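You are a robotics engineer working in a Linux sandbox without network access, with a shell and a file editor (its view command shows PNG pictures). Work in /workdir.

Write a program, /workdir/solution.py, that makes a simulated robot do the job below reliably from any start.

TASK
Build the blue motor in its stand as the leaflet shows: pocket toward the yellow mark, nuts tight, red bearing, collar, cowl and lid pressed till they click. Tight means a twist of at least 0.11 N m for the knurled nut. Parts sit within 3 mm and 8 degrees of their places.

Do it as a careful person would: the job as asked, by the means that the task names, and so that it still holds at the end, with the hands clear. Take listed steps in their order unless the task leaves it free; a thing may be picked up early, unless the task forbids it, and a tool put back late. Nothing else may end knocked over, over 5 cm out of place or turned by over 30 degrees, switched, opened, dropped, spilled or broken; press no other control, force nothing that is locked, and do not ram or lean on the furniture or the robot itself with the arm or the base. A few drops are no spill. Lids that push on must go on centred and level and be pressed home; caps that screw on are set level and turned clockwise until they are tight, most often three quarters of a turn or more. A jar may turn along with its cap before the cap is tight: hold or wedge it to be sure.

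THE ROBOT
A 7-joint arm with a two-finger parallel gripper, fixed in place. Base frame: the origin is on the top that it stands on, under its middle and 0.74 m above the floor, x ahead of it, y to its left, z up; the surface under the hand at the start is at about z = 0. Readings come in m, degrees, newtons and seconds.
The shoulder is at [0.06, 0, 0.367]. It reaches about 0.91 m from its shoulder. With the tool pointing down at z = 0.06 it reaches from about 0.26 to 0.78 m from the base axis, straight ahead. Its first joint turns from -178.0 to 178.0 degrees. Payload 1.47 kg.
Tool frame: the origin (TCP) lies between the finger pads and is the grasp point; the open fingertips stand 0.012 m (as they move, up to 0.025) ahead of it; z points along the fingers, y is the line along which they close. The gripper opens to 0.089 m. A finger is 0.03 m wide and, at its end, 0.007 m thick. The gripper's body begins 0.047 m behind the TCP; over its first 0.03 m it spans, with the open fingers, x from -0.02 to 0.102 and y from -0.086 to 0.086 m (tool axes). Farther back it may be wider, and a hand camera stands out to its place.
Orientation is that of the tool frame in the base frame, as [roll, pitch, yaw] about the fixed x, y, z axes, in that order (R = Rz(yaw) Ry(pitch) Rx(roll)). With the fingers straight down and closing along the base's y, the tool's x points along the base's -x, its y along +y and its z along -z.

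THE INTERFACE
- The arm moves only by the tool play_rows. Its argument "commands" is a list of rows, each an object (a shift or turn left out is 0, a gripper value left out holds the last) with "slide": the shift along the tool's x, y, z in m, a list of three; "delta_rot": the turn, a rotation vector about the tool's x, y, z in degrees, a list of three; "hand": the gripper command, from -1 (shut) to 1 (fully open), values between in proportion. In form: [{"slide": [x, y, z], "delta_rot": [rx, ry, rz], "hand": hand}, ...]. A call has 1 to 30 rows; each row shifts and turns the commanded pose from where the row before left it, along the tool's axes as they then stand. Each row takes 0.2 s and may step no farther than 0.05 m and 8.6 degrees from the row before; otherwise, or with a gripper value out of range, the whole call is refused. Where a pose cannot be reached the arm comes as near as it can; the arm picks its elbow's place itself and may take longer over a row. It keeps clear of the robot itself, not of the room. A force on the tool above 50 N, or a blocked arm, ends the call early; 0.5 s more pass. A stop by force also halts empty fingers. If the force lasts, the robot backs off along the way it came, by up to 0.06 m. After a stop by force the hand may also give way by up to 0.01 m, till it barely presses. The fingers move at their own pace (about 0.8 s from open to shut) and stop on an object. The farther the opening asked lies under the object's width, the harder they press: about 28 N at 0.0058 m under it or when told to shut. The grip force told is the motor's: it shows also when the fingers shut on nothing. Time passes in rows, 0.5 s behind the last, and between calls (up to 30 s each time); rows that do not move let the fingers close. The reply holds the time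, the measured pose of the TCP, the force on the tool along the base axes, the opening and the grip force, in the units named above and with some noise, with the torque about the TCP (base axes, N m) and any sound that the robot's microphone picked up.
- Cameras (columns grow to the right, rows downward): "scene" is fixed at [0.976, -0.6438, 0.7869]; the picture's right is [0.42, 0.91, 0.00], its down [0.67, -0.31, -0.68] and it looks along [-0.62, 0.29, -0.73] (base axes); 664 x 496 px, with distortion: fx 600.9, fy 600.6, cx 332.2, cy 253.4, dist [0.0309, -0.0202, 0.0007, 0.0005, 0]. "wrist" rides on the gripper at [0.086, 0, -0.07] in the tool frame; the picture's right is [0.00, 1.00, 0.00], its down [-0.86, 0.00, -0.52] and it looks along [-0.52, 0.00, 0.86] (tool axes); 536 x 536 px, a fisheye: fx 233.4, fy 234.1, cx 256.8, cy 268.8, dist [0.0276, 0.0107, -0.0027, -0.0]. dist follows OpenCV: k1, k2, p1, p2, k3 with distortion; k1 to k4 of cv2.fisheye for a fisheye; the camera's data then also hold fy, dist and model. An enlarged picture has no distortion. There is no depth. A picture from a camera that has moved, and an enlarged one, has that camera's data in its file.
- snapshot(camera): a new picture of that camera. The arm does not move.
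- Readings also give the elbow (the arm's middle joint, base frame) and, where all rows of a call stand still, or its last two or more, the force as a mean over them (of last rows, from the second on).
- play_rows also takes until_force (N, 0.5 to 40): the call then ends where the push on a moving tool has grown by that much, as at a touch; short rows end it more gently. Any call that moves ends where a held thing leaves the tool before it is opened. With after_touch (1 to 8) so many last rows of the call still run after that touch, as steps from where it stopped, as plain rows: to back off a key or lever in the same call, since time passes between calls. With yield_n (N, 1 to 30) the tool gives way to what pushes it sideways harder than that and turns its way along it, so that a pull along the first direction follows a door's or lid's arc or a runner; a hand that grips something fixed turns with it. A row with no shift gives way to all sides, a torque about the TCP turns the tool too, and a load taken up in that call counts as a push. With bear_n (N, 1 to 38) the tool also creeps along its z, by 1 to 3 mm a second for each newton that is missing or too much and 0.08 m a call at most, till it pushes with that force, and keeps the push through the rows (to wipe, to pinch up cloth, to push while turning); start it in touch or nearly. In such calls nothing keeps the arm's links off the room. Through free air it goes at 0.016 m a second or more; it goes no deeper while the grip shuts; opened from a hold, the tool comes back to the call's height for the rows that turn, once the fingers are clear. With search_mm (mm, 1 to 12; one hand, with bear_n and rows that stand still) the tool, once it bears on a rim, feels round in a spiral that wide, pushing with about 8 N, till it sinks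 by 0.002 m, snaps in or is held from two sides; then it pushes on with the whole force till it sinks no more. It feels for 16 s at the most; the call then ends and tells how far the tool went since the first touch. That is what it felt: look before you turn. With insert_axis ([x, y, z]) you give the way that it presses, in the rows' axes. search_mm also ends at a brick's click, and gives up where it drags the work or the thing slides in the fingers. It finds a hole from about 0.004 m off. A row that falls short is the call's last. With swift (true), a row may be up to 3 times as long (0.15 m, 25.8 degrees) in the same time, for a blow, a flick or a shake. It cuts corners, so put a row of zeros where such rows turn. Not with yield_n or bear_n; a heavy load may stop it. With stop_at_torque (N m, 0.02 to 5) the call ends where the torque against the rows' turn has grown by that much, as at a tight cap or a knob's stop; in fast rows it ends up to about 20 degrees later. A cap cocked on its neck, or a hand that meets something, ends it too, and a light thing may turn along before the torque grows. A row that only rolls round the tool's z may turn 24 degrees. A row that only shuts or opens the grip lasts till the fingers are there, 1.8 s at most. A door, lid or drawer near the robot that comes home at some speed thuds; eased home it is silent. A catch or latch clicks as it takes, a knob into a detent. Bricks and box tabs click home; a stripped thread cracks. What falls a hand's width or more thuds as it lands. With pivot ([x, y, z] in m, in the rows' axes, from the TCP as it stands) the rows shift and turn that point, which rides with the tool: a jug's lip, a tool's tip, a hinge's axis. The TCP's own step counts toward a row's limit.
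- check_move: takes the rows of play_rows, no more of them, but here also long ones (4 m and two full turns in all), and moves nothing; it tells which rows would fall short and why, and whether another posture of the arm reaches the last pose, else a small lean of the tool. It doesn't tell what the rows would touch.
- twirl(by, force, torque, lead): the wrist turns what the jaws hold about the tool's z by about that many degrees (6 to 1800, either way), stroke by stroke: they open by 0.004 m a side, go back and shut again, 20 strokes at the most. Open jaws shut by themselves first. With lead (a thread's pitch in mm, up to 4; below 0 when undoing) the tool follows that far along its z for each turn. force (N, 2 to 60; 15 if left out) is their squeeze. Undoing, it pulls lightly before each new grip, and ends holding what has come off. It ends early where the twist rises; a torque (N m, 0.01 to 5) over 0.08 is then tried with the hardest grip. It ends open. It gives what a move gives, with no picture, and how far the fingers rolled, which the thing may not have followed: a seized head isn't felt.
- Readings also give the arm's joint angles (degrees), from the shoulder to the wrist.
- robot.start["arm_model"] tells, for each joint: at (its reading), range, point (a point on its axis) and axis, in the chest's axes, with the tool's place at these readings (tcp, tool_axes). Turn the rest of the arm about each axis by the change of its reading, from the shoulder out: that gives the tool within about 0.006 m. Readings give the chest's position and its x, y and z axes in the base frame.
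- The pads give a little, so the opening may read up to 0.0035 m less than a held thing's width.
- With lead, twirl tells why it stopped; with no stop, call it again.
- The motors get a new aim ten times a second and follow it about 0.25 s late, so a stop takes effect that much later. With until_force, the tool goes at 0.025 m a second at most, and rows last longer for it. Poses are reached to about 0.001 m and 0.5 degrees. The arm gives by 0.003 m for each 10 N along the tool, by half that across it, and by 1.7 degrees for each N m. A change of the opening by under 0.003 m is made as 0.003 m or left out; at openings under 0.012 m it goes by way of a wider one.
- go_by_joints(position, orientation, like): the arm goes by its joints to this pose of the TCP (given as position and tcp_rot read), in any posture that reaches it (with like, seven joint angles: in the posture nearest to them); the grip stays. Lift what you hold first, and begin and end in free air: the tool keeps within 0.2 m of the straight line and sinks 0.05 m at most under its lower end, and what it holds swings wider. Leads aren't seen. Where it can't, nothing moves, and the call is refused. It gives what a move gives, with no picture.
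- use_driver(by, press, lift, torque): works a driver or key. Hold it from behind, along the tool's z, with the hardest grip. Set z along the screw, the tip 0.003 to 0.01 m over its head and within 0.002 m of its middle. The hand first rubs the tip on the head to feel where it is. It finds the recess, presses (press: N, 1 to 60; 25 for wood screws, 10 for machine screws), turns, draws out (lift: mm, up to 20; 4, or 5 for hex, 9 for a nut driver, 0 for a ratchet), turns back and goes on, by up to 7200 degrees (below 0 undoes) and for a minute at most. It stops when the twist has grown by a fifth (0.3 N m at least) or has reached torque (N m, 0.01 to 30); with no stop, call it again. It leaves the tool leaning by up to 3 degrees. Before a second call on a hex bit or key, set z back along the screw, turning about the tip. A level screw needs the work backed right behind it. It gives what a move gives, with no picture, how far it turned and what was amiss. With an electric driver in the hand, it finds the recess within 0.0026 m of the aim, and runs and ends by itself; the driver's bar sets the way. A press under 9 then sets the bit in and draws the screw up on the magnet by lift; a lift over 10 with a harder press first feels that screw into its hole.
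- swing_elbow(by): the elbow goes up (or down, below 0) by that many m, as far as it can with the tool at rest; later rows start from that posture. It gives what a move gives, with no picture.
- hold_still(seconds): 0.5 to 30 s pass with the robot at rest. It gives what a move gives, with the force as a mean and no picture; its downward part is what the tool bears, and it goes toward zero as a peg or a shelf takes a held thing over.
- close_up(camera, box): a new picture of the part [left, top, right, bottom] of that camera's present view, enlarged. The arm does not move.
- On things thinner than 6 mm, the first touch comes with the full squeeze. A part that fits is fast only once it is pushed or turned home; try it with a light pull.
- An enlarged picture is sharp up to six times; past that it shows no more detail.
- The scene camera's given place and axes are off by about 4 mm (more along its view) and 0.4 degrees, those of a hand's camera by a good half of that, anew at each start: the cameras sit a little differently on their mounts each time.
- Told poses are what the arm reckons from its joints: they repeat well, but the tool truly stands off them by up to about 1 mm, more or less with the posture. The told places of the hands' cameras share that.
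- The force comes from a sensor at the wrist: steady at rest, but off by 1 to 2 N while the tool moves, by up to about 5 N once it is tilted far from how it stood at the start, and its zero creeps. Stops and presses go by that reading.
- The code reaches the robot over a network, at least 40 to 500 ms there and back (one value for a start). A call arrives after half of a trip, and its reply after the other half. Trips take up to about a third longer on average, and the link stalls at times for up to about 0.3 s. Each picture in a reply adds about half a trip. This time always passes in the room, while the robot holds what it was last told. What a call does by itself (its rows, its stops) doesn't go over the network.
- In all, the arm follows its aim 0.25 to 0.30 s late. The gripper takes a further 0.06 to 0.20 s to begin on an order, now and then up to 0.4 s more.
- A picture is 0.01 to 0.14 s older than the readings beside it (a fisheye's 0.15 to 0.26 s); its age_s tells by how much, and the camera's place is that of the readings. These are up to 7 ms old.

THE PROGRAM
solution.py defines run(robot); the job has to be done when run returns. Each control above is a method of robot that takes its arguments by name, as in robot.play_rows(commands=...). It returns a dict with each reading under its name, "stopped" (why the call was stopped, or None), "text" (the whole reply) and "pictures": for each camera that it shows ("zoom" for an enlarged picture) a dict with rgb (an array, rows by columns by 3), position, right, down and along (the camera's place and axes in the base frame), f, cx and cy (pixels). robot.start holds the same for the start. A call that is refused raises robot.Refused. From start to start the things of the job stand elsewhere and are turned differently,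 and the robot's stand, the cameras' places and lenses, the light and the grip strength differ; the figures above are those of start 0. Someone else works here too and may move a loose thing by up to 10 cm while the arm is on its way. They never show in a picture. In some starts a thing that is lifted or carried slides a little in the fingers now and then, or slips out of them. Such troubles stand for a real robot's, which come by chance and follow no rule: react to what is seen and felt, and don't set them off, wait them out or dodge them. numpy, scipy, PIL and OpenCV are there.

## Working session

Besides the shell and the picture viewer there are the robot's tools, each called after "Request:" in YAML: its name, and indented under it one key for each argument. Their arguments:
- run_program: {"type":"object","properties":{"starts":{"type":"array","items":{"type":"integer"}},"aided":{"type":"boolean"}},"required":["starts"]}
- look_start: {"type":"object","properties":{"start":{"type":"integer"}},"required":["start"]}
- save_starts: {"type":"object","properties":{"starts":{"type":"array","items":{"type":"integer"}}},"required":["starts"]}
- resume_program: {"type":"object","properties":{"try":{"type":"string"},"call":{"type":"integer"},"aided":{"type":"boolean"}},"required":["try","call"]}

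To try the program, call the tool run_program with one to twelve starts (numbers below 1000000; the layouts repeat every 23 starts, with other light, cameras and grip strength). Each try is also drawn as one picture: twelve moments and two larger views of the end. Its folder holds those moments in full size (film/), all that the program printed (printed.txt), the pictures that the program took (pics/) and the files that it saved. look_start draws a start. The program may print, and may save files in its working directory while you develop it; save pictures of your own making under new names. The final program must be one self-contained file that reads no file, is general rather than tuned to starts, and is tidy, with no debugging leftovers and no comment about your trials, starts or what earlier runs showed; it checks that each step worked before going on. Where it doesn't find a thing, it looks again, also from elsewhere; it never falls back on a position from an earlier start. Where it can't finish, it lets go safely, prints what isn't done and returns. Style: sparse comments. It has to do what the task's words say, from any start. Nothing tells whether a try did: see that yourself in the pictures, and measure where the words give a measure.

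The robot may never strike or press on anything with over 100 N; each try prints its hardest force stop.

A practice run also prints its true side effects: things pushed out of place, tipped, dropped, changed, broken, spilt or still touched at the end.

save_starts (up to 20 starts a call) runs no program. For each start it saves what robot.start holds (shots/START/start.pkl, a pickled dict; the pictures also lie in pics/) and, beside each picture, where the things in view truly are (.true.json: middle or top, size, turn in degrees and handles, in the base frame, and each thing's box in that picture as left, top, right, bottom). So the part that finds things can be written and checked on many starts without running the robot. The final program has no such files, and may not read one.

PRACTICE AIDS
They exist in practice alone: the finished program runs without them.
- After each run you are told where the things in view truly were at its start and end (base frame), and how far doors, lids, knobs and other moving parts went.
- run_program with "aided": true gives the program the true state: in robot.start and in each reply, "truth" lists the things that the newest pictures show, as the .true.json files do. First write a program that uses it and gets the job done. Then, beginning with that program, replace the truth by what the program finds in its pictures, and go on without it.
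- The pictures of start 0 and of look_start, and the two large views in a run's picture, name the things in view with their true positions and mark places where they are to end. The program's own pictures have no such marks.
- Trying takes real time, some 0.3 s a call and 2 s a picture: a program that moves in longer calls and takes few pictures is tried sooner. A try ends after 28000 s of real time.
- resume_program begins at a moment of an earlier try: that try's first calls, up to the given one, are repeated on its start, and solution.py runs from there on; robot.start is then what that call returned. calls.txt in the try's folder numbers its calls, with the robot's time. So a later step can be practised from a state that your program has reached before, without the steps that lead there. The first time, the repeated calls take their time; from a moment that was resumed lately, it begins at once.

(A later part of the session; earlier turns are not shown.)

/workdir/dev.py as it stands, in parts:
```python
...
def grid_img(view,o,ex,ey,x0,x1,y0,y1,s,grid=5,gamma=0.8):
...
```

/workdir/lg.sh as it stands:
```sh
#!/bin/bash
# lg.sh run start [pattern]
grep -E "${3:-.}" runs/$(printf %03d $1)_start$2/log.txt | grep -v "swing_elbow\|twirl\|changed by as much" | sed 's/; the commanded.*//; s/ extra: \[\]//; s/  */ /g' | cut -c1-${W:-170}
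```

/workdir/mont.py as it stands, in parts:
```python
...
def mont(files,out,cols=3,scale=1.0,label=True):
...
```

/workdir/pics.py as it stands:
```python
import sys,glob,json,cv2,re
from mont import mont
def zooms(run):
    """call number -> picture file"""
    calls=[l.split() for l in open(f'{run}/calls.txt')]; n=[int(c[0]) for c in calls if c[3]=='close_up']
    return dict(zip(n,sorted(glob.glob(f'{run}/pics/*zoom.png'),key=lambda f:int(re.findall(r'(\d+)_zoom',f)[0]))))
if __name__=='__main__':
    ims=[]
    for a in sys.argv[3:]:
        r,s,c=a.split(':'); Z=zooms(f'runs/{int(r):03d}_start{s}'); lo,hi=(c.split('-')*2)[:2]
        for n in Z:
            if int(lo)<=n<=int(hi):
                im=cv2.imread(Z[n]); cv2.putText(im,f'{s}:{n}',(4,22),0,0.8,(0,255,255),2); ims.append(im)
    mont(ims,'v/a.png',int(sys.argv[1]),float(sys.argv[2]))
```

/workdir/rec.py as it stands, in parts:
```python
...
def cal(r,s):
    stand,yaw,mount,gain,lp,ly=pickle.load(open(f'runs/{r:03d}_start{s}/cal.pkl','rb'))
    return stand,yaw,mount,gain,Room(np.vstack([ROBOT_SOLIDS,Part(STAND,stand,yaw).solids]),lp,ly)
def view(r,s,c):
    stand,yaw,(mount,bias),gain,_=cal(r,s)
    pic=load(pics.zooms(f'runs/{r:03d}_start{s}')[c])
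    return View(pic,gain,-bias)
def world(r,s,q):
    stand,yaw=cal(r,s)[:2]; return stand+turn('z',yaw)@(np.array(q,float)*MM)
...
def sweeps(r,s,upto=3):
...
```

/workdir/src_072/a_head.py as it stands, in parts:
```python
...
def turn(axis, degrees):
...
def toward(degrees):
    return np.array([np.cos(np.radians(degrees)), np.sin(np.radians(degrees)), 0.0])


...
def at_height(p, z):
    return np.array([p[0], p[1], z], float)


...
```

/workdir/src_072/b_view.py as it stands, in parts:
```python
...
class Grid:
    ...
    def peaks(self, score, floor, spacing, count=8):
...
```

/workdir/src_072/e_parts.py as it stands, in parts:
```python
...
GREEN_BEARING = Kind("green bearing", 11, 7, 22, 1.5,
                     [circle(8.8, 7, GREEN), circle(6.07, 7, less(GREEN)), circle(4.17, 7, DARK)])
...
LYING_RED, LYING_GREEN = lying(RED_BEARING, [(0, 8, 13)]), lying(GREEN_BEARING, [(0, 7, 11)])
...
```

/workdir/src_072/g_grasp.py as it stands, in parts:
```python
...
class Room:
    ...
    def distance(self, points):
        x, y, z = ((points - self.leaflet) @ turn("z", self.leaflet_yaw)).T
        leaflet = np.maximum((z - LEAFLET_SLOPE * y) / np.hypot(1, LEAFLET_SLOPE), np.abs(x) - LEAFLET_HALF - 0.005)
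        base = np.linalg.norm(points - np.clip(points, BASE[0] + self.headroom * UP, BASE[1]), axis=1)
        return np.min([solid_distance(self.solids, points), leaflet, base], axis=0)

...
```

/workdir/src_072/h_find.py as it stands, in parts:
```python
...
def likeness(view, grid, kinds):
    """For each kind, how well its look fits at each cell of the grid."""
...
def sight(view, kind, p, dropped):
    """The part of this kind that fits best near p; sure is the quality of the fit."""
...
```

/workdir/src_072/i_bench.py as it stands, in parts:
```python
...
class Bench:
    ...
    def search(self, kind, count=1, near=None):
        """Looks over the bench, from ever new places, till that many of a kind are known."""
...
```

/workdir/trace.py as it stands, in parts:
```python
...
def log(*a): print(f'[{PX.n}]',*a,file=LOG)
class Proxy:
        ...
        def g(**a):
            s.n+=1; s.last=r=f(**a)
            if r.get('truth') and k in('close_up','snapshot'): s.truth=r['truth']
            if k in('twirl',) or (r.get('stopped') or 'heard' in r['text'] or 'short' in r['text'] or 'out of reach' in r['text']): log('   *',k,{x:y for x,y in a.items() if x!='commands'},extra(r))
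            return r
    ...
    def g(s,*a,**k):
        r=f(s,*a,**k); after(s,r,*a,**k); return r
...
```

Request:
run_program:
  starts: [737,738,739,740,741,742,743,744,745,746,747,748]
  aided: true

```text
start 737: the program ran to its end; ended at 2400 s after 1271 calls; force stops 0; side effects: none; picture: runs/073_start737/film.png
truly, at the start (base frame, m): drive end shield middle [0.248, 0.329, 0.04], turned -115.0 degrees; blue motor stator middle [0.382, -0.001, 0.025], turned -70.0 degrees; cage rotor middle [0.535, 0.299, 0.064], turned -135.0 degrees; bearing spacer middle [0.415, 0.51, 0.004], turned 18.0 degrees; green sealed bearing middle [0.586, 0.249, 0.004], turned 111.0 degrees; fan end shield middle [0.674, 0.287, 0.009], turned 154.0 degrees; cooling fan middle [0.639, 0.411, 0.006], turned 28.0 degrees; little yellow capacitor middle [0.299, 0.231, 0.022], turned -153.0 degrees; red sealed bearing middle [0.474, 0.079, 0.004], turned 107.0 degrees; knurled nut middle [0.399, 0.182, 0.007], turned -144.0 degrees; knurled nut middle [0.419, 0.132, 0.007], turned 115.0 degrees; knurled nut middle [0.553, 0.148, 0.007], turned 109.0 degrees; knurled nut middle [0.596, 0.374, 0.007], turned -155.0 degrees; fan collar middle [0.489, 0.197, 0.004], turned 4.0 degrees; blue fan cowl middle [0.749, 0.368, 0.018], turned 97.0 degrees; pocket lid middle [0.421, 0.394, 0.009], turned 56.0 degrees
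truly, at the end (base frame, m): drive end shield middle [0.442, 0.266, 0.08], turned -135.0 degrees; blue motor stator middle [0.454, 0.254, 0.074], turned 45.0 degrees; fan end shield middle [0.442, 0.267, 0.105], turned 134.0 degrees; cooling fan middle [0.442, 0.266, 0.121], turned 34.0 degrees; knurled nut middle [0.442, 0.303, 0.114], turned -156.0 degrees; knurled nut middle [0.405, 0.266, 0.114], turned -59.0 degrees; knurled nut middle [0.442, 0.228, 0.114], turned 111.0 degrees; knurled nut middle [0.479, 0.266, 0.114], turned -177.0 degrees; blue fan cowl middle [0.442, 0.267, 0.125], turned 116.0 degrees; pocket lid middle [0.477, 0.231, 0.092], turned -36.0 degrees; rotor rest middle [0.513, 0.421, 0.024], turned 45.0 degrees; leaflet middle [0.191, 0.492, 0.133], turned 45.0 degrees
built 16 calls 1271 real 1630 cpu 111

start 738: the program ran to its end; ended at 2234 s after 1098 calls; force stops 0; side effects: none; picture: runs/073_start738/film.png
truly, at the start (base frame, m): drive end shield middle [0.271, -0.004, 0.04], turned -160.0 degrees; blue motor stator middle [0.427, 0.263, 0.025], turned -92.0 degrees; cage rotor middle [0.541, -0.052, 0.064], turned 136.0 degrees; bearing spacer middle [0.552, 0.05, 0.004], turned -159.0 degrees; green sealed bearing middle [0.795, 0.095, 0.004], turned 133.0 degrees; fan end shield middle [0.875, 0.134, 0.009], turned -105.0 degrees; cooling fan middle [0.809, -0.026, 0.006], turned 105.0 degrees; little yellow capacitor middle [0.429, 0.144, 0.022], turned 42.0 degrees; red sealed bearing middle [0.624, 0.238, 0.004], turned 63.0 degrees; knurled nut middle [0.272, 0.204, 0.007], turned -53.0 degrees; knurled nut middle [0.35, -0.049, 0.007], turned 79.0 degrees; knurled nut middle [0.712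, -0.06, 0.007], turned -102.0 degrees; knurled nut middle [0.461, 0.024, 0.007], turned 55.0 degrees; fan collar middle [0.789, 0.051, 0.004], turned 69.0 degrees; blue fan cowl middle [0.655, 0.021, 0.018], turned 153.0 degrees; pocket lid middle [0.292, 0.137, 0.009], turned -21.0 degrees
truly, at the end (base frame, m): drive end shield middle [0.55, 0.125, 0.08], turned -1.0 degrees; blue motor stator middle [0.55, 0.109, 0.074], turned -1.0 degrees; fan end shield middle [0.551, 0.126, 0.105], turned -90.0 degrees; cooling fan middle [0.55, 0.125, 0.121], turned 108.0 degrees; knurled nut middle [0.524, 0.152, 0.114], turned -129.0 degrees; knurled nut middle [0.577, 0.098, 0.114], turned 47.0 degrees; knurled nut middle [0.524, 0.099, 0.114], turned -116.0 degrees; knurled nut middle [0.577, 0.151, 0.114], turned 5.0 degrees; blue fan cowl middle [0.551, 0.126, 0.125], turned 151.0 degrees; pocket lid middle [0.55, 0.076, 0.093], turned -142.0 degrees; rotor rest middle [0.71, 0.185, 0.024], turned 0.0 degrees; leaflet middle [0.546, 0.433, 0.133], turned -7.0 degrees
built 16 calls 1098 real 1447 cpu 82

start 739: the program ran to its end; ended at 2278 s after 1188 calls; force stops 0; side effects: none; picture: runs/073_start739/film.png
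truly, at the start (base frame, m): drive end shield middle [-0.007, -0.348, 0.04], turned -79.0 degrees; blue motor stator middle [0.091, -0.186, 0.025], turned 123.0 degrees; cage rotor middle [0.373, -0.363, 0.064], turned -163.0 degrees; bearing spacer middle [0.209, -0.302, 0.004], turned 49.0 degrees; green sealed bearing middle [0.228, -0.341, 0.004], turned 50.0 degrees; fan end shield middle [0.209, -0.636, 0.009], turned -132.0 degrees; cooling fan middle [0.238, -0.543, 0.006], turned 37.0 degrees; little yellow capacitor middle [0.168, -0.233, 0.022], turned 5.0 degrees; red sealed bearing middle [0.135, -0.556, 0.004], turned 114.0 degrees; knurled nut middle [0.019, -0.527, 0.007], turned -86.0 degrees; knurled nut middle [0.103, -0.514, 0.007], turned -41.0 degrees; knurled nut middle [0.452, -0.7, 0.007], turned 25.0 degrees; knurled nut middle [0.104, -0.596, 0.007], turned -151.0 degrees; fan collar middle [0.268, -0.323, 0.004], turned 144.0 degrees; blue fan cowl middle [0.408, -0.595, 0.018], turned 55.0 degrees; pocket lid middle [0.244, -0.255, 0.009], turned 65.0 degrees
truly, at the end (base frame, m): drive end shield middle [0.16, -0.407, 0.08], turned -45.0 degrees; blue motor stator middle [0.148, -0.418, 0.074], turned -46.0 degrees; fan end shield middle [0.16, -0.407, 0.105], turned -46.0 degrees; cooling fan middle [0.16, -0.407, 0.121], turned 64.0 degrees; knurled nut middle [0.122, -0.407, 0.114], turned -49.0 degrees; knurled nut middle [0.197, -0.407, 0.114], turned -55.0 degrees; knurled nut middle [0.16, -0.444, 0.114], turned 150.0 degrees; knurled nut middle [0.16, -0.369, 0.114], turned -134.0 degrees; blue fan cowl middle [0.16, -0.407, 0.125], turned 70.0 degrees; pocket lid middle [0.125, -0.441, 0.092], turned -16.0 degrees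; rotor rest middle [0.315, -0.477, 0.024], turned -45.0 degrees; leaflet middle [0.392, -0.139, 0.133], turned -45.0 degrees
built 16 calls 1188 real 1516 cpu 99

start 740: the program ran to its end; ended at 2138 s after 1040 calls; force stops 0; side effects: none; picture: runs/073_start740/film.png
truly, at the start (base frame, m): drive end shield middle [0.422, 0.187, 0.04], turned 160.0 degrees; blue motor stator middle [0.183, 0.248, 0.025], turned 51.0 degrees; cage rotor middle [0.734, 0.526, 0.064], turned -83.0 degrees; bearing spacer middle [0.54, 0.534, 0.004], turned 85.0 degrees; green sealed bearing middle [0.269, 0.254, 0.004], turned -140.0 degrees; fan end shield middle [0.644, 0.469, 0.009], turned 179.0 degrees; cooling fan middle [0.314, 0.498, 0.006], turned 146.0 degrees; little yellow capacitor middle [0.278, 0.385, 0.022], turned 82.0 degrees; red sealed bearing middle [0.547, 0.248, 0.004], turned 107.0 degrees; knurled nut middle [0.205, 0.452, 0.007], turned 121.0 degrees; knurled nut middle [0.383, 0.081, 0.007], turned -142.0 degrees; knurled nut middle [0.497, 0.228, 0.007], turned 65.0 degrees; knurled nut middle [0.307, 0.224, 0.007], turned -168.0 degrees; fan collar middle [0.599, 0.577, 0.004], turned -119.0 degrees; blue fan cowl middle [0.471, 0.389, 0.018], turned 69.0 degrees; pocket lid middle [0.472, 0.281, 0.009], turned -168.0 degrees
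truly, at the end (base frame, m): drive end shield middle [0.371, 0.336, 0.08], turned -135.0 degrees; blue motor stator middle [0.383, 0.325, 0.074], turned 44.0 degrees; fan end shield middle [0.371, 0.337, 0.105], turned -135.0 degrees; cooling fan middle [0.371, 0.336, 0.121], turned 129.0 degrees; knurled nut middle [0.334, 0.336, 0.114], turned 57.0 degrees; knurled nut middle [0.409, 0.336, 0.114], turned -138.0 degrees; knurled nut middle [0.371, 0.299, 0.114], turned 55.0 degrees; knurled nut middle [0.371, 0.374, 0.114], turned 172.0 degrees; blue fan cowl middle [0.371, 0.337, 0.125], turned 72.0 degrees; pocket lid middle [0.406, 0.301, 0.092], turned 133.0 degrees; rotor rest middle [0.442, 0.491, 0.024], turned 45.0 degrees; leaflet middle [0.13, 0.572, 0.133], turned 49.0 degrees
built 16 calls 1040 real 1397 cpu 76

start 741: the program ran to its end; ended at 2884 s after 1347 calls; force stops 0; side effects: none; picture: runs/073_start741/film.png
truly, at the start (base frame, m): drive end shield middle [0.369, -0.338, 0.04], turned -38.0 degrees; blue motor stator middle [0.234, -0.317, 0.025], turned 85.0 degrees; cage rotor middle [0.339, -0.152, 0.064], turned -6.0 degrees; bearing spacer middle [0.597, -0.277, 0.004], turned -138.0 degrees; green sealed bearing middle [0.769, -0.179, 0.004], turned 89.0 degrees; fan end shield middle [0.722, -0.373, 0.009], turned 177.0 degrees; cooling fan middle [0.661, -0.269, 0.006], turned -165.0 degrees; little yellow capacitor middle [0.327, -0.255, 0.022], turned 59.0 degrees; red sealed bearing middle [0.56, -0.075, 0.004], turned 79.0 degrees; knurled nut middle [0.076, -0.316, 0.007], turned 156.0 degrees; knurled nut middle [0.228, -0.163, 0.007], turned 155.0 degrees; knurled nut middle [0.514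, -0.349, 0.007], turned -121.0 degrees; knurled nut middle [0.243, -0.427, 0.007], turned -40.0 degrees; fan collar middle [0.372, -0.222, 0.004], turned -26.0 degrees; blue fan cowl middle [0.839, -0.244, 0.018], turned 27.0 degrees; pocket lid middle [0.529, -0.128, 0.009], turned 115.0 degrees
truly, at the end (base frame, m): drive end shield middle [0.451, -0.225, 0.08], turned 0.0 degrees; blue motor stator middle [0.451, -0.242, 0.074], turned 0.0 degrees; fan end shield middle [0.451, -0.225, 0.105], turned 180.0 degrees; cooling fan middle [0.451, -0.225, 0.121], turned -146.0 degrees; knurled nut middle [0.477, -0.252, 0.114], turned -144.0 degrees; knurled nut middle [0.424, -0.252, 0.114], turned 179.0 degrees; knurled nut middle [0.477, -0.199, 0.114], turned -115.0 degrees; knurled nut middle [0.424, -0.199, 0.114], turned 8.0 degrees; blue fan cowl middle [0.451, -0.225, 0.125], turned 49.0 degrees; pocket lid middle [0.45, -0.274, 0.092], turned 21.0 degrees; rotor rest middle [0.61, -0.165, 0.024], turned 0.0 degrees; leaflet middle [0.544, 0.077, 0.133], turned 1.0 degrees
built 16 calls 1347 real 1733 cpu 132

start 742: the program ran to its end; ended at 4452 s after 2517 calls; force stops 0; side effects: motor nut2 on the floor; picture: runs/073_start742/film.png
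truly, at the start (base frame, m): drive end shield middle [0.3, 0.063, 0.04], turned -145.0 degrees; blue motor stator middle [0.178, 0.053, 0.025], turned 42.0 degrees; cage rotor middle [0.197, 0.151, 0.064], turned -139.0 degrees; bearing spacer middle [0.286, 0.228, 0.004], turned -64.0 degrees; green sealed bearing middle [0.456, 0.128, 0.004], turned 6.0 degrees; fan end shield middle [0.595, 0.362, 0.009], turned -134.0 degrees; cooling fan middle [0.698, 0.424, 0.006], turned 107.0 degrees; little yellow capacitor middle [0.531, 0.423, 0.022], turned 87.0 degrees; red sealed bearing middle [0.257, 0.002, 0.004], turned 58.0 degrees; knurled nut middle [0.23, 0.094, 0.007], turned 23.0 degrees; knurled nut middle [0.283, -0.056, 0.007], turned 95.0 degrees; knurled nut middle [0.369, 0.032, 0.007], turned -48.0 degrees; knurled nut middle [0.301, 0.296, 0.007], turned -27.0 degrees; fan collar middle [0.507, 0.175, 0.004], turned 164.0 degrees; blue fan cowl middle [0.588, 0.51, 0.018], turned -49.0 degrees; pocket lid middle [0.382, -0.045, 0.009], turned -62.0 degrees
truly, at the end (base frame, m): drive end shield middle [0.371, 0.194, 0.08], turned -136.0 degrees; blue motor stator middle [0.383, 0.182, 0.074], turned 43.0 degrees; cage rotor middle [0.372, 0.194, 0.074], turned -142.0 degrees; green sealed bearing middle [0.371, 0.194, 0.101], turned 63.0 degrees; fan end shield middle [0.371, 0.195, 0.105], turned -137.0 degrees; cooling fan middle [0.698, 0.424, 0.006], turned 107.0 degrees; little yellow capacitor middle [0.531, 0.423, 0.022], turned 87.0 degrees; knurled nut middle [0.334, 0.195, 0.114], turned 15.0 degrees; knurled nut middle [0.371, 0.157, 0.114], turned -32.0 degrees; knurled nut middle [0.372, 0.232, 0.114], turned -87.0 degrees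; fan collar middle [0.504, 0.183, 0.004], turned 169.0 degrees; pocket lid middle [0.382, -0.045, 0.009], turned -62.0 degrees; rotor rest middle [0.442, 0.35, 0.024], turned 45.0 degrees; leaflet middle [0.212, 0.46, 0.133], turned 40.0 degrees
Stopped: the knurled nut could not be picked up. Not done: knurled nut, fan, collar, cowl, capacitor, lid
built 10 calls 2517 real 2781 cpu 652

start 743: the program ran to its end; ended at 2627 s after 1326 calls; force stops 0; side effects: none; picture: runs/073_start743/film.png
truly, at the start (base frame, m): drive end shield middle [0.366, -0.022, 0.04], turned 180.0 degrees; blue motor stator middle [0.24, -0.113, 0.025], turned 3.0 degrees; cage rotor middle [0.512, -0.1, 0.07], turned -5.0 degrees; bearing spacer middle [0.67, -0.194, 0.004], turned -133.0 degrees; green sealed bearing middle [0.852, -0.127, 0.004], turned -45.0 degrees; fan end shield middle [0.778, -0.055, 0.009], turned 66.0 degrees; cooling fan middle [0.467, 0.028, 0.006], turned -178.0 degrees; little yellow capacitor middle [0.51, -0.249, 0.022], turned 120.0 degrees; red sealed bearing middle [0.356, -0.163, 0.004], turned -142.0 degrees; knurled nut middle [0.279, -0.009, 0.007], turned -28.0 degrees; knurled nut middle [0.561, -0.259, 0.007], turned -129.0 degrees; knurled nut middle [0.388, -0.315, 0.007], turned -15.0 degrees; knurled nut middle [0.432, -0.199, 0.007], turned -94.0 degrees; fan collar middle [0.718, -0.32, 0.004], turned -22.0 degrees; blue fan cowl middle [0.637, -0.266, 0.018], turned -157.0 degrees; pocket lid middle [0.371, -0.233, 0.009], turned -76.0 degrees
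truly, at the end (base frame, m): drive end shield middle [0.45, -0.125, 0.08], turned 180.0 degrees; blue motor stator middle [0.45, -0.141, 0.074], turned -1.0 degrees; fan end shield middle [0.451, -0.125, 0.105], turned 89.0 degrees; cooling fan middle [0.45, -0.125, 0.121], turned -138.0 degrees; knurled nut middle [0.424, -0.098, 0.114], turned -65.0 degrees; knurled nut middle [0.477, -0.152, 0.114], turned -119.0 degrees; knurled nut middle [0.424, -0.151, 0.114], turned 14.0 degrees; knurled nut middle [0.477, -0.099, 0.114], turned -96.0 degrees; blue fan cowl middle [0.451, -0.125, 0.125], turned -98.0 degrees; pocket lid middle [0.45, -0.174, 0.092], turned -97.0 degrees; rotor rest middle [0.61, -0.065, 0.024], turned 0.0 degrees; leaflet middle [0.39, 0.213, 0.133], turned 0.0 degrees
built 16 calls 1326 real 1644 cpu 142

start 744: the program ran to its end; ended at 676 s after 606 calls; force stops 0; side effects: none; picture: runs/073_start744/film.png
truly, at the start (base frame, m): drive end shield middle [0.396, 0.126, 0.04], turned 43.0 degrees; blue motor stator middle [0.198, 0.176, 0.025], turned 68.0 degrees; cage rotor middle [0.401, 0.499, 0.064], turned 63.0 degrees; bearing spacer middle [0.67, 0.298, 0.004], turned -70.0 degrees; green sealed bearing middle [0.599, 0.426, 0.004], turned -166.0 degrees; fan end shield middle [0.474, 0.197, 0.009], turned -23.0 degrees; cooling fan middle [0.542, 0.376, 0.006], turned -177.0 degrees; little yellow capacitor middle [0.208, 0.304, 0.022], turned 92.0 degrees; red sealed bearing middle [0.278, 0.043, 0.004], turned -148.0 degrees; knurled nut middle [0.354, 0.228, 0.007], turned 41.0 degrees; knurled nut middle [0.609, 0.236, 0.007], turned -26.0 degrees; knurled nut middle [0.516, 0.125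, 0.007], turned -120.0 degrees; knurled nut middle [0.279, 0.426, 0.007], turned -46.0 degrees; fan collar middle [0.355, 0.388, 0.004], turned -142.0 degrees; blue fan cowl middle [0.741, 0.41, 0.018], turned 131.0 degrees; pocket lid middle [0.283, 0.303, 0.009], turned 71.0 degrees
truly, at the end (base frame, m): drive end shield middle [0.441, 0.336, 0.08], turned 45.0 degrees; blue motor stator middle [0.453, 0.324, 0.074], turned 45.0 degrees; cage rotor middle [0.441, 0.336, 0.074], turned 52.0 degrees; bearing spacer middle [0.441, 0.336, 0.094], turned -62.0 degrees; green sealed bearing middle [0.55, 0.39, 0.01], turned 143.0 degrees; fan end shield middle [0.474, 0.197, 0.009], turned -23.0 degrees; cooling fan middle [0.547, 0.368, 0.006], turned 176.0 degrees; little yellow capacitor middle [0.208, 0.304, 0.022], turned 92.0 degrees; knurled nut middle [0.354, 0.228, 0.007], turned 41.0 degrees; knurled nut middle [0.609, 0.236, 0.007], turned -26.0 degrees; knurled nut middle [0.516, 0.125, 0.007], turned -120.0 degrees; knurled nut middle [0.279, 0.426, 0.007], turned -46.0 degrees; fan collar middle [0.355, 0.388, 0.004], turned -142.0 degrees; blue fan cowl middle [0.741, 0.41, 0.018], turned 131.0 degrees; pocket lid middle [0.283, 0.303, 0.009], turned 71.0 degrees; rotor rest middle [0.513, 0.491, 0.024], turned 45.0 degrees
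Stopped: the green bearing does not stay in its place. Not done: green bearing, fan end shield, knurled nut, fan, collar, cowl, capacitor, lid
built 5 calls 606 real 562 cpu 80

start 745: the program ran to its end; ended at 2637 s after 1339 calls; force stops 0; side effects: none; picture: runs/073_start745/film.png
truly, at the start (base frame, m): drive end shield middle [0.209, -0.246, 0.04], turned 144.0 degrees; blue motor stator middle [0.38, -0.263, 0.025], turned -180.0 degrees; cage rotor middle [0.471, -0.282, 0.064], turned 0.0 degrees; bearing spacer middle [0.637, -0.255, 0.004], turned -103.0 degrees; green sealed bearing middle [0.456, -0.209, 0.004], turned 103.0 degrees; fan end shield middle [0.766, -0.27, 0.009], turned 53.0 degrees; cooling fan middle [0.825, -0.042, 0.006], turned 162.0 degrees; little yellow capacitor middle [0.311, -0.146, 0.022], turned 3.0 degrees; red sealed bearing middle [0.49, 0.025, 0.004], turned -6.0 degrees; knurled nut middle [0.347, 0.06, 0.007], turned 54.0 degrees; knurled nut middle [0.495, -0.214, 0.007], turned 86.0 degrees; knurled nut middle [0.398, -0.106, 0.007], turned -119.0 degrees; knurled nut middle [0.606, -0.308, 0.007], turned 160.0 degrees; fan collar middle [0.548, -0.28, 0.004], turned -3.0 degrees; blue fan cowl middle [0.631, -0.183, 0.018], turned 176.0 degrees; pocket lid middle [0.399, 0.003, 0.009], turned 43.0 degrees
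truly, at the end (base frame, m): drive end shield middle [0.501, -0.125, 0.08], turned 90.0 degrees; blue motor stator middle [0.501, -0.141, 0.074], turned 0.0 degrees; fan end shield middle [0.501, -0.124, 0.105], turned 179.0 degrees; cooling fan middle [0.501, -0.125, 0.121], turned 165.0 degrees; knurled nut middle [0.527, -0.151, 0.114], turned 98.0 degrees; knurled nut middle [0.527, -0.098, 0.114], turned 60.0 degrees; knurled nut middle [0.474, -0.151, 0.114], turned -90.0 degrees; knurled nut middle [0.474, -0.098, 0.114], turned 155.0 degrees; blue fan cowl middle [0.501, -0.124, 0.125], turned -164.0 degrees; pocket lid middle [0.501, -0.174, 0.092], turned -48.0 degrees; rotor rest middle [0.66, -0.065, 0.024], turned 0.0 degrees; leaflet middle [0.519, 0.194, 0.133], turned -1.0 degrees
built 16 calls 1339 real 1700 cpu 148

start 746: the program ran to its end; ended at 1775 s after 852 calls; force stops 0; side effects: none; picture: runs/073_start746/film.png
truly, at the start (base frame, m): drive end shield middle [0.244, -0.387, 0.04], turned 150.0 degrees; blue motor stator middle [0.127, -0.331, 0.025], turned -87.0 degrees; cage rotor middle [0.426, -0.212, 0.064], turned -37.0 degrees; bearing spacer middle [0.405, -0.508, 0.004], turned 40.0 degrees; green sealed bearing middle [0.434, -0.474, 0.004], turned 70.0 degrees; fan end shield middle [0.658, -0.528, 0.009], turned 62.0 degrees; cooling fan middle [0.543, -0.607, 0.006], turned -75.0 degrees; little yellow capacitor middle [0.403, -0.404, 0.022], turned 146.0 degrees; red sealed bearing middle [0.343, -0.175, 0.004], turned 92.0 degrees; knurled nut middle [0.295, -0.154, 0.007], turned -138.0 degrees; knurled nut middle [0.397, -0.256, 0.007], turned 45.0 degrees; knurled nut middle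 [0.193, -0.264, 0.007], turned -47.0 degrees; knurled nut middle [0.286, -0.455, 0.007], turned -57.0 degrees; fan collar middle [0.579, -0.408, 0.004], turned 63.0 degrees; blue fan cowl middle [0.321, -0.52, 0.018], turned 80.0 degrees; pocket lid middle [0.232, -0.286, 0.009], turned 153.0 degrees
truly, at the end (base frame, m): drive end shield middle [0.336, -0.301, 0.08], turned 135.0 degrees; blue motor stator middle [0.325, -0.312, 0.074], turned -45.0 degrees; fan end shield middle [0.337, -0.301, 0.105], turned 44.0 degrees; cooling fan middle [0.336, -0.3, 0.121], turned -69.0 degrees; knurled nut middle [0.336, -0.263, 0.114], turned 179.0 degrees; knurled nut middle [0.373, -0.301, 0.114], turned -15.0 degrees; knurled nut middle [0.298, -0.3, 0.114], turned -47.0 degrees; knurled nut middle [0.336, -0.338, 0.114], turned -58.0 degrees; blue fan cowl middle [0.337, -0.301, 0.125], turned 98.0 degrees; pocket lid middle [0.302, -0.336, 0.092], turned 106.0 degrees; rotor rest middle [0.492, -0.371, 0.024], turned -45.0 degrees; leaflet middle [0.616, -0.108, 0.133], turned -45.0 degrees
built 16 calls 852 real 1219 cpu 52

start 747: the program ran to its end; ended at 2329 s after 1082 calls; force stops 0; side effects: none; picture: runs/073_start747/film.png
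truly, at the start (base frame, m): drive end shield middle [0.232, -0.117, 0.04], turned 49.0 degrees; blue motor stator middle [0.464, 0.093, 0.025], turned 126.0 degrees; cage rotor middle [0.587, -0.096, 0.064], turned -2.0 degrees; bearing spacer middle [0.349, 0.122, 0.004], turned 53.0 degrees; green sealed bearing middle [0.685, -0.108, 0.004], turned 19.0 degrees; fan end shield middle [0.762, -0.026, 0.009], turned 87.0 degrees; cooling fan middle [0.757, -0.136, 0.006], turned -31.0 degrees; little yellow capacitor middle [0.506, -0.053, 0.022], turned -62.0 degrees; red sealed bearing middle [0.467, -0.126, 0.004], turned -143.0 degrees; knurled nut middle [0.431, -0.044, 0.007], turned 37.0 degrees; knurled nut middle [0.639, -0.004, 0.007], turned -69.0 degrees; knurled nut middle [0.317, -0.038, 0.007], turned -175.0 degrees; knurled nut middle [0.64, 0.159, 0.007], turned 130.0 degrees; fan collar middle [0.383, -0.126, 0.004], turned -169.0 degrees; blue fan cowl middle [0.895, -0.098, 0.018], turned 104.0 degrees; pocket lid middle [0.275, 0.097, 0.009], turned -14.0 degrees
truly, at the end (base frame, m): drive end shield middle [0.551, 0.026, 0.08], turned 90.0 degrees; blue motor stator middle [0.551, 0.009, 0.074], turned 0.0 degrees; fan end shield middle [0.551, 0.026, 0.105], turned 90.0 degrees; cooling fan middle [0.55, 0.026, 0.121], turned -21.0 degrees; knurled nut middle [0.524, -0.001, 0.114], turned 83.0 degrees; knurled nut middle [0.577, 0.052, 0.114], turned -118.0 degrees; knurled nut middle [0.577, -0.001, 0.114], turned 168.0 degrees; knurled nut middle [0.524, 0.052, 0.114], turned 78.0 degrees; blue fan cowl middle [0.551, 0.026, 0.125], turned 111.0 degrees; pocket lid middle [0.551, -0.023, 0.092], turned -143.0 degrees; rotor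 rest middle [0.71, 0.085, 0.024], turned 0.0 degrees; leaflet middle [0.659, 0.33, 0.133], turned -5.0 degrees
built 16 calls 1082 real 1569 cpu 128

start 748: the program ran to its end; ended at 2167 s after 1095 calls; force stops 0; side effects: none; picture: runs/073_start748/film.png
truly, at the start (base frame, m): drive end shield middle [0.335, 0.336, 0.04], turned 43.0 degrees; blue motor stator middle [0.227, 0.241, 0.025], turned -38.0 degrees; cage rotor middle [0.437, 0.685, 0.064], turned 29.0 degrees; bearing spacer middle [0.471, 0.49, 0.004], turned 1.0 degrees; green sealed bearing middle [0.236, 0.6, 0.004], turned -132.0 degrees; fan end shield middle [0.415, 0.376, 0.009], turned -52.0 degrees; cooling fan middle [0.602, 0.531, 0.006], turned -44.0 degrees; little yellow capacitor middle [0.031, 0.434, 0.022], turned 10.0 degrees; red sealed bearing middle [0.392, 0.537, 0.004], turned 11.0 degrees; knurled nut middle [0.178, 0.505, 0.007], turned -173.0 degrees; knurled nut middle [0.57, 0.485, 0.007], turned 62.0 degrees; knurled nut middle [0.19, 0.319, 0.007], turned 35.0 degrees; knurled nut middle [0.242, 0.39, 0.007], turned 160.0 degrees; fan collar middle [0.461, 0.339, 0.004], turned 142.0 degrees; blue fan cowl middle [0.532, 0.58, 0.018], turned 146.0 degrees; pocket lid middle [0.176, 0.372, 0.009], turned 101.0 degrees
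truly, at the end (base frame, m): drive end shield middle [0.301, 0.478, 0.08], turned 45.0 degrees; blue motor stator middle [0.313, 0.467, 0.074], turned 45.0 degrees; fan end shield middle [0.301, 0.479, 0.105], turned -46.0 degrees; cooling fan middle [0.301, 0.478, 0.121], turned -43.0 degrees; knurled nut middle [0.301, 0.515, 0.114], turned 115.0 degrees; knurled nut middle [0.338, 0.478, 0.114], turned 34.0 degrees; knurled nut middle [0.263, 0.478, 0.114], turned -20.0 degrees; knurled nut middle [0.301, 0.44, 0.114], turned 133.0 degrees; blue fan cowl middle [0.301, 0.479, 0.125], turned 121.0 degrees; pocket lid middle [0.336, 0.444, 0.093], turned -17.0 degrees; rotor rest middle [0.371, 0.633, 0.024], turned 45.0 degrees; leaflet middle [-0.011, 0.611, 0.133], turned 48.0 degrees
built 16 calls 1095 real 1407 cpu 74
```

```bash
cd /workdir; W=200 ./lg.sh 73 744 | grep -v "sweep\|via" | tail -42 | sed 's/extra.*//' ; echo; W=200 ./lg.sh 73 742 | grep -B3 -A3 TROUBLE | sed 's/extra.*//' | tail -22
```

```text
[452] measure MISS green bearing LYING 320 [-158. 227. 0.] 0.00 TRUE [114.5 -36.6 10. ] z[-0.003, 0.022] tilt41 yaw143.0 
[457] measure green bearing LYING 141 [-70.3 234.8 0. ] 0.53 TRUE [114.5 -36.6 10. ] z[-0.003, 0.022] tilt41 yaw143.0 
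[462] measure MISS green bearing LYING 321 [-164.9 226.3 0. ] 0.00 TRUE [114.5 -36.6 10. ] z[-0.003, 0.022] tilt41 yaw143.0 
[467] measure MISS green bearing LYING 320 [-160.2 227. 0. ] 0.42 TRUE [114.5 -36.6 10. ] z[-0.003, 0.022] tilt41 yaw143.0 
[472] measure green bearing LYING 321 [-70.4 234.9 0. ] 0.50 TRUE [114.5 -36.6 10. ] z[-0.003, 0.022] tilt41 yaw143.0 
[477] measure MISS green bearing LYING 321 [-144.8 228.4 0. ] 0.00 TRUE [114.5 -36.6 10. ] z[-0.003, 0.022] tilt41 yaw143.0 
[482] measure MISS green bearing LYING 321 [-162.1 226.6 0. ] 0.00 TRUE [114.5 -36.6 10. ] z[-0.003, 0.022] tilt41 yaw143.0 
[487] measure green bearing LYING 320 [-72.6 234.5 0. ] 0.55 TRUE [114.5 -36.6 10. ] z[-0.003, 0.022] tilt41 yaw143.0 
[492] measure MISS green bearing LYING 321 [-157.5 227. 0. ] 0.43 TRUE [114.5 -36.6 10. ] z[-0.003, 0.022] tilt41 yaw143.0 
[497] measure MISS green bearing LYING 321 [-73.7 234.5 0. ] 0.56 TRUE [114.5 -36.6 10. ] z[-0.003, 0.022] tilt41 yaw143.0 
[502] measure MISS green bearing LYING 141 [-61.7 236. 0. ] 0.00 TRUE [114.5 -36.6 10. ] z[-0.003, 0.022] tilt41 yaw143.0 
[505] locate green bearing [-0.1 0.7 97. ] yaw 0.1 q 0.67 TRUE [114.5 -36.6 10. ] z[-0.003, 0.022] tilt41 yaw143.0
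[511] bear 4 yield_n tips [ 0.8 0.7 96.3] w 10.8 [0.04, -0.44, 1.39]
[512] feels green bearing False
[512] NOT THERE green bearing t 597 shaft [-0.4 0.8 0. ]
[517] measure green bearing LYING 141 [-70.2 234.8 0. ] 0.51 TRUE [114.5 -36.6 10. ] z[-0.003, 0.022] tilt41 yaw143.0 
[522] measure MISS green bearing LYING 140 [ 9.3 242.8 0. ] 0.00 TRUE [114.5 -36.6 10. ] z[-0.003, 0.022] tilt41 yaw143.0 
[527] measure MISS green bearing LYING 140 [ 1.9 242.6 6. ] 0.00 TRUE [114.5 -36.6 10. ] z[-0.003, 0.022] tilt41 yaw143.0 
[532] measure MISS green bearing LYING 321 [-76.6 234. 0. ] 0.00 TRUE [114.5 -36.6 10. ] z[-0.003, 0.022] tilt41 yaw143.0 
[537] measure green bearing LYING 321 [-70.6 234.7 0. ] 0.50 TRUE [114.5 -36.6 10. ] z[-0.003, 0.022] tilt41 yaw143.0 
[542] measure MISS green bearing LYING 321 [ 6.8 243. 0. ] 0.00 TRUE [114.5 -36.6 10. ] z[-0.003, 0.022] tilt41 yaw143.0 
[547] measure MISS green bearing LYING 141 [ 13. 243.4 0. ] 0.00 TRUE [114.5 -36.6 10. ] z[-0.003, 0.022] tilt41 yaw143.0 
[552] measure MISS green bearing LYING 321 [ 8.6 242.6 0. ] 0.42 TRUE [114.5 -36.6 10. ] z[-0.003, 0.022] tilt41 yaw143.0 
[557] measure MISS green bearing LYING 320 [-153.2 226.8 0. ] 0.44 TRUE [114.5 -36.6 10. ] z[-0.003, 0.022] tilt41 yaw143.0 
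[562] measure MISS green bearing LYING 321 [-167.4 226.2 0. ] 0.00 TRUE [114.5 -36.6 10. ] z[-0.003, 0.022] tilt41 yaw143.0 
[567] measure MISS green bearing LYING 320 [-159.4 226.7 0. ] 0.42 TRUE [114.5 -36.6 10. ] z[-0.003, 0.022] tilt41 yaw143.0 
[572] measure green bearing LYING 321 [-70.2 234.8 0. ] 0.50 TRUE [114.5 -36.6 10. ] z[-0.003, 0.022] tilt41 yaw143.0 
[577] measure MISS green bearing LYING 320 [ 10.9 243.1 0. ] 0.45 TRUE [114.5 -36.6 10. ] z[-0.003, 0.022] tilt41 yaw143.0 
[582] measure MISS green bearing LYING 341 [ 26.3 247.4 6. ] 0.00 TRUE [114.5 -36.6 10. ] z[-0.003, 0.022] tilt41 yaw143.0 
[587] measure MISS green bearing LYING 500 [ 6.1 242.9 0. ] 0.42 TRUE [114.5 -36.6 10. ] z[-0.003, 0.022] tilt41 yaw143.0 
[592] measure MISS green bearing LYING 140 [-143. 228.5 0. ] 0.31 TRUE [114.5 -36.6 10. ] z[-0.003, 0.022] tilt41 yaw143.0 
[595] locate green bearing [-0.2 0.9 97. ] yaw 0.1 q 0.68 TRUE [114.5 -36.6 10. ] z[-0.003, 0.022] tilt41 yaw143.0
[604] bear 4 yield_n tips [ 0.2 0.8 96.2] w 10.8 [0.16, -0.38, 1.25]
[605] feels green bearing False
[605] NOT THERE green bearing t 675 shaft [-0.4 0.8 0. ]
Traceback (most recent call last):
 File "solution.py", line 1948, in build
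 try: _build(s)
 ~~~~~~^^^
 File "solution.py", line 1641, in build
 raise Trouble(f"the {kind.name} does not stay in its place")
<run_path>.Trouble: the green bearing does not stay in its place

[465] via [276.9 -40.3] [180. -60.] [ 0.4 -0.2]
[466] * play_rows {} stopped in row 6: the held thing left the tool
[466] TROUBLE Slipped('a part slipped out of the fingers') fan end shield [252.9 -45.8 25.6]
[476] sweep [252.9 -45.8 0. ]
[476] after TRUE [274.3 -40.3 9. ] z[0.0, 0.017] tilt0 yaw-136.0
[481] measure fan end shield [274.4 -41.4 0. ] 0.96 TRUE [274.3 -40.3 9. ] z[0.0, 0.017] tilt0 yaw-136.0
--
[593] in hand knurl d [-0.2 0.4 -0. ] q 0.95 [-116. -113.2 0. ] w 15.6 TRUE [-116.6 -112.5 7. ] z[0.0, 0.014] tilt0 yaw-48.0
[593] via [-115.9 -113.5] [ -60. -120.] [-25.9 -26.2]
[597] in hand knurl d [-0. 0.2 0. ] q 1.00 [-27.3 -25.7 152.6] w 15.6 TRUE [-27.6 -24.6 160. ] z[0.153, 0.167] tilt0 yaw-9.0
[601] TROUBLE test drop at seat knurled nut 21 mm over entry
[613] screw [-27.6 -26.1 115.6] 1070.0 None
[616] screw [-27.8 -26.8 115.6] 1040.0 it turns too hard, or the strokes slip, at about 0.14 N m
[620] screw [-26.2 -26.1 115.2] 1.0 the twist at the wrist rose to the torque asked for
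--
[756] in hand knurl d [-1. 0.3 -0. ] q 0.94 [-240. -115.7 0. ] w 16.0 TRUE [-240.3 -114.8 7. ] z[0.0, 0.014] tilt0 yaw95.0
[756] via [-240.2 -115.6] [ 30. -120.] [ 26.6 -26.5]
[763] * play_rows {} heard: thud | stopped in row 8: the held thing left the tool
[763] TROUBLE Slipped('a part slipped out of the fingers') knurled nut [ 28.2 -80.6 154.1]
[764] * hold_still {'seconds': 1.5} mean force: [0.48, -0.56, 0.09] | heard: thud, thud
[765] * play_rows {} heard: thud, thud
[773] sweep [ 28.2 -80.6 0. ]
```

```bash
cd /workdir && W=260 ./lg.sh 73 744 | grep -A9 "TROUBLE.*green" | sed 's/TRUE.*extra/extra/' | cut -c1-220 | tail -14; cat > v/t73.py <<'EOF'
import glob,re,numpy as np
rows=[]
for f in sorted(glob.glob('runs/0[4-9]*_start*/log.txt')):
    L=open(f).read().split('\n')
    for i,l in enumerate(L):
        m=re.search(r"TROUBLE Slipped\((.*?)\) (.*?) \[([^\]]*)\]",l)
        if not m: continue
        p=np.array(m[3].split(),float); name=m[2]; q=None
        for k in L[i+1:]:
            n=re.match(r'\[\d+\] lift '+name+r' \[([^\]]*)\]',k)
            if n: q=np.array(n[1].split(),float); break
        rows.append((f[5:-8],name,p,q))
small=('knurled nut','spacer','collar','green bearing','red bearing','capacitor','lid','fan')
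print(len(rows))
for r in rows:
    if r[3] is None: print(r[0],r[1],r[2])
for lo,hi in ((0,35),(35,70),(70,120),(120,200)):
    d=np.array([np.linalg.norm((r[3]-r[2])[:2]) for r in rows if r[3] is not None and lo<=r[2][2]<hi and r[1] in small and r[1]!='knurled nut'])
    print(lo,hi,len(d),np.percentile(d,[25,50,75,90,100]).round())
EOF
python3 v/t73.py
```

```text
[312] TROUBLE Slipped('a part slipped out of the fingers') green bearing [119.2 0.1 139.5]
[322] sweep [119.2 0.1 0. ]
[322] after TRUE [114.5 -36.6 10. ] z[-0.003, 0.022] tilt41 yaw143.0
[329] sweep [-260. 100. 0.]
[334] measure MISS green bearing LYING 501 [-161.6 225. 6. ] 0.00 extra: [('green', 0.33, [-188.0, 222.0]), ('green', 0.39, [-149.0, 228.0])]
[339] measure green bearing LYING 321 [-70.2 234.8 0. ] 0.55 extra: [('green', 0.33, [-188.0, 222.0]), ('green', 0.39, [-149.0, 228.0]), ('green', 0.43, [11.0, 243.0])]
[344] measure MISS green bearing LYING 141 [ 11. 242.6 0. ] 0.42 extra: [('green', 0.33, [-188.0, 222.0]), ('green', 0.55, [-70.0, 235.0]), ('green', 0.37, [25.0, 247.0])]
[349] measure MISS green bearing LYING 501 [-149.3 227.5 0. ] 0.00 extra: [('green', 0.34, [-188.0, 222.0]), ('green', 0.55, [-70.0, 235.0]), ('green', 0.37, [25.0, 247.0])]
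[354] measure MISS green bearing LYING 311 [-164.1 226.1 0. ] 0.00 extra: [('green', 0.35, [-188.0, 222.0]), ('green', 0.37, [25.0, 247.0]), ('green', 0.4, [-81.0, 234.0])]
[359] measure MISS green bearing LYING 140 [-157.8 227.3 0. ] 0.43 extra: [('green', 0.37, [25.0, 247.0]), ('green', 0.42, [-169.0, 226.0]), ('green', 0.32, [-191.0, 224.0])]
306
047_start301 fan end shield [275.8  -6.7  25.9]
047_start301 rotor [   0.2 -106.6   84.2]
047_start310 drive end shield [-175.  -145.8   24.7]
048_start400 fan end shield [ -89.1 -150.5   11.3]
048_start402 collar [-150.6   31.   213.2]
048_start404 collar [  44.9 -120.5  128.6]
048_start406 knurled nut [135.5 -28.9 114.9]
048_start410 cowl [-100.8  148.7  113.7]
052_start529 collar [-77.4  84.4  25.1]
058_start624 drive end shield [-7.7 -8.3 61.9]
058_start629 drive end shield [-60.2 -39.9  65. ]
058_start630 collar [  60.2 -119.5  214.3]
059_start704 drive end shield [  9.3  -5.7 144.3]
060_start1005 spacer [-61.7   0.3 153.4]
065_start710 red bearing [-68.8  -9.2 133.4]
065_start711 green bearing [  3.2 -87.1 151.1]
065_start713 red bearing [-11.2  68.4 133.8]
065_start714 red bearing [-63.4 -52.4 133. ]
065_start716 collar [  7.8  52.7 152. ]
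065_start719 green bearing [ 58.2  18.5 153.4]
065_start720 red bearing [-55.6 -64.1 132.8]
070_start1031 cowl [  77.7 -127.2   62.1]
070_start1035 green bearing [ 94.6  -1.7 154.2]
073_start742 knurled nut [ 28.2 -80.6 154.1]
073_start744 green bearing [1.192e+02 1.000e-01 1.395e+02]
0 35 14 [ 9. 13. 20. 25. 26.]
35 70 4 [11. 14. 20. 29. 36.]
70 120 24 [ 20.  23.  26.  43. 118.]
120 200 46 [ 14.  25.  44.  99. 199.]
```

```bash
cd /workdir && cat > v/t74.py <<'EOF'
from rec import *
r,s=73,744
stand,yaw,mount,gain,fixed=cal(r,s)
sw=list(sweeps(r,s,5))[3]; v,g=sw
p=world(r,s,[114.5,-36.6,0])
ims=[grid_img(v,at_height(p,0.01),toward(yaw),-toward(yaw+90),-50,50,-50,50,0.2,grid=0)]
L=likeness(v,g,[GREEN_BEARING,LYING_GREEN])
for k in L: print([(round(a,2),((at_height(xy,0)-stand)@turn('z',yaw)*1000).round()[:2].tolist()) for a,xy in g.peaks(L[k],0.02,0.012,4)])
x=sight(v,GREEN_BEARING,p,True); print(x.sure,x.lean)
for c in (337,342): ims.append(np.clip(view(r,s,c).rgb,0,255).astype(np.uint8)[:,:,::-1])
for q in ([-70.2,234.8,1],[11,242.6,1],[-161,226,1]): print(fixed.distance(world(r,s,q)[None]))
mont(ims,'v/a.png',3,0.9)
EOF
PYTHONPATH=.:$PYTHONPATH python3 v/t74.py
```

```text
[(0.56, [115.0, -39.0]), (0.12, [103.0, -39.0]), (0.12, [110.0, -50.0]), (0.05, [123.0, -50.0])]
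[(0.96, [-47.0, 54.0]), (0.94, [17.0, -22.0]), (0.87, [-44.0, 14.0]), (0.84, [-49.0, -50.0])]
0.6388888888888888 ()
[0.001]
[0.001]
[0.001]
```

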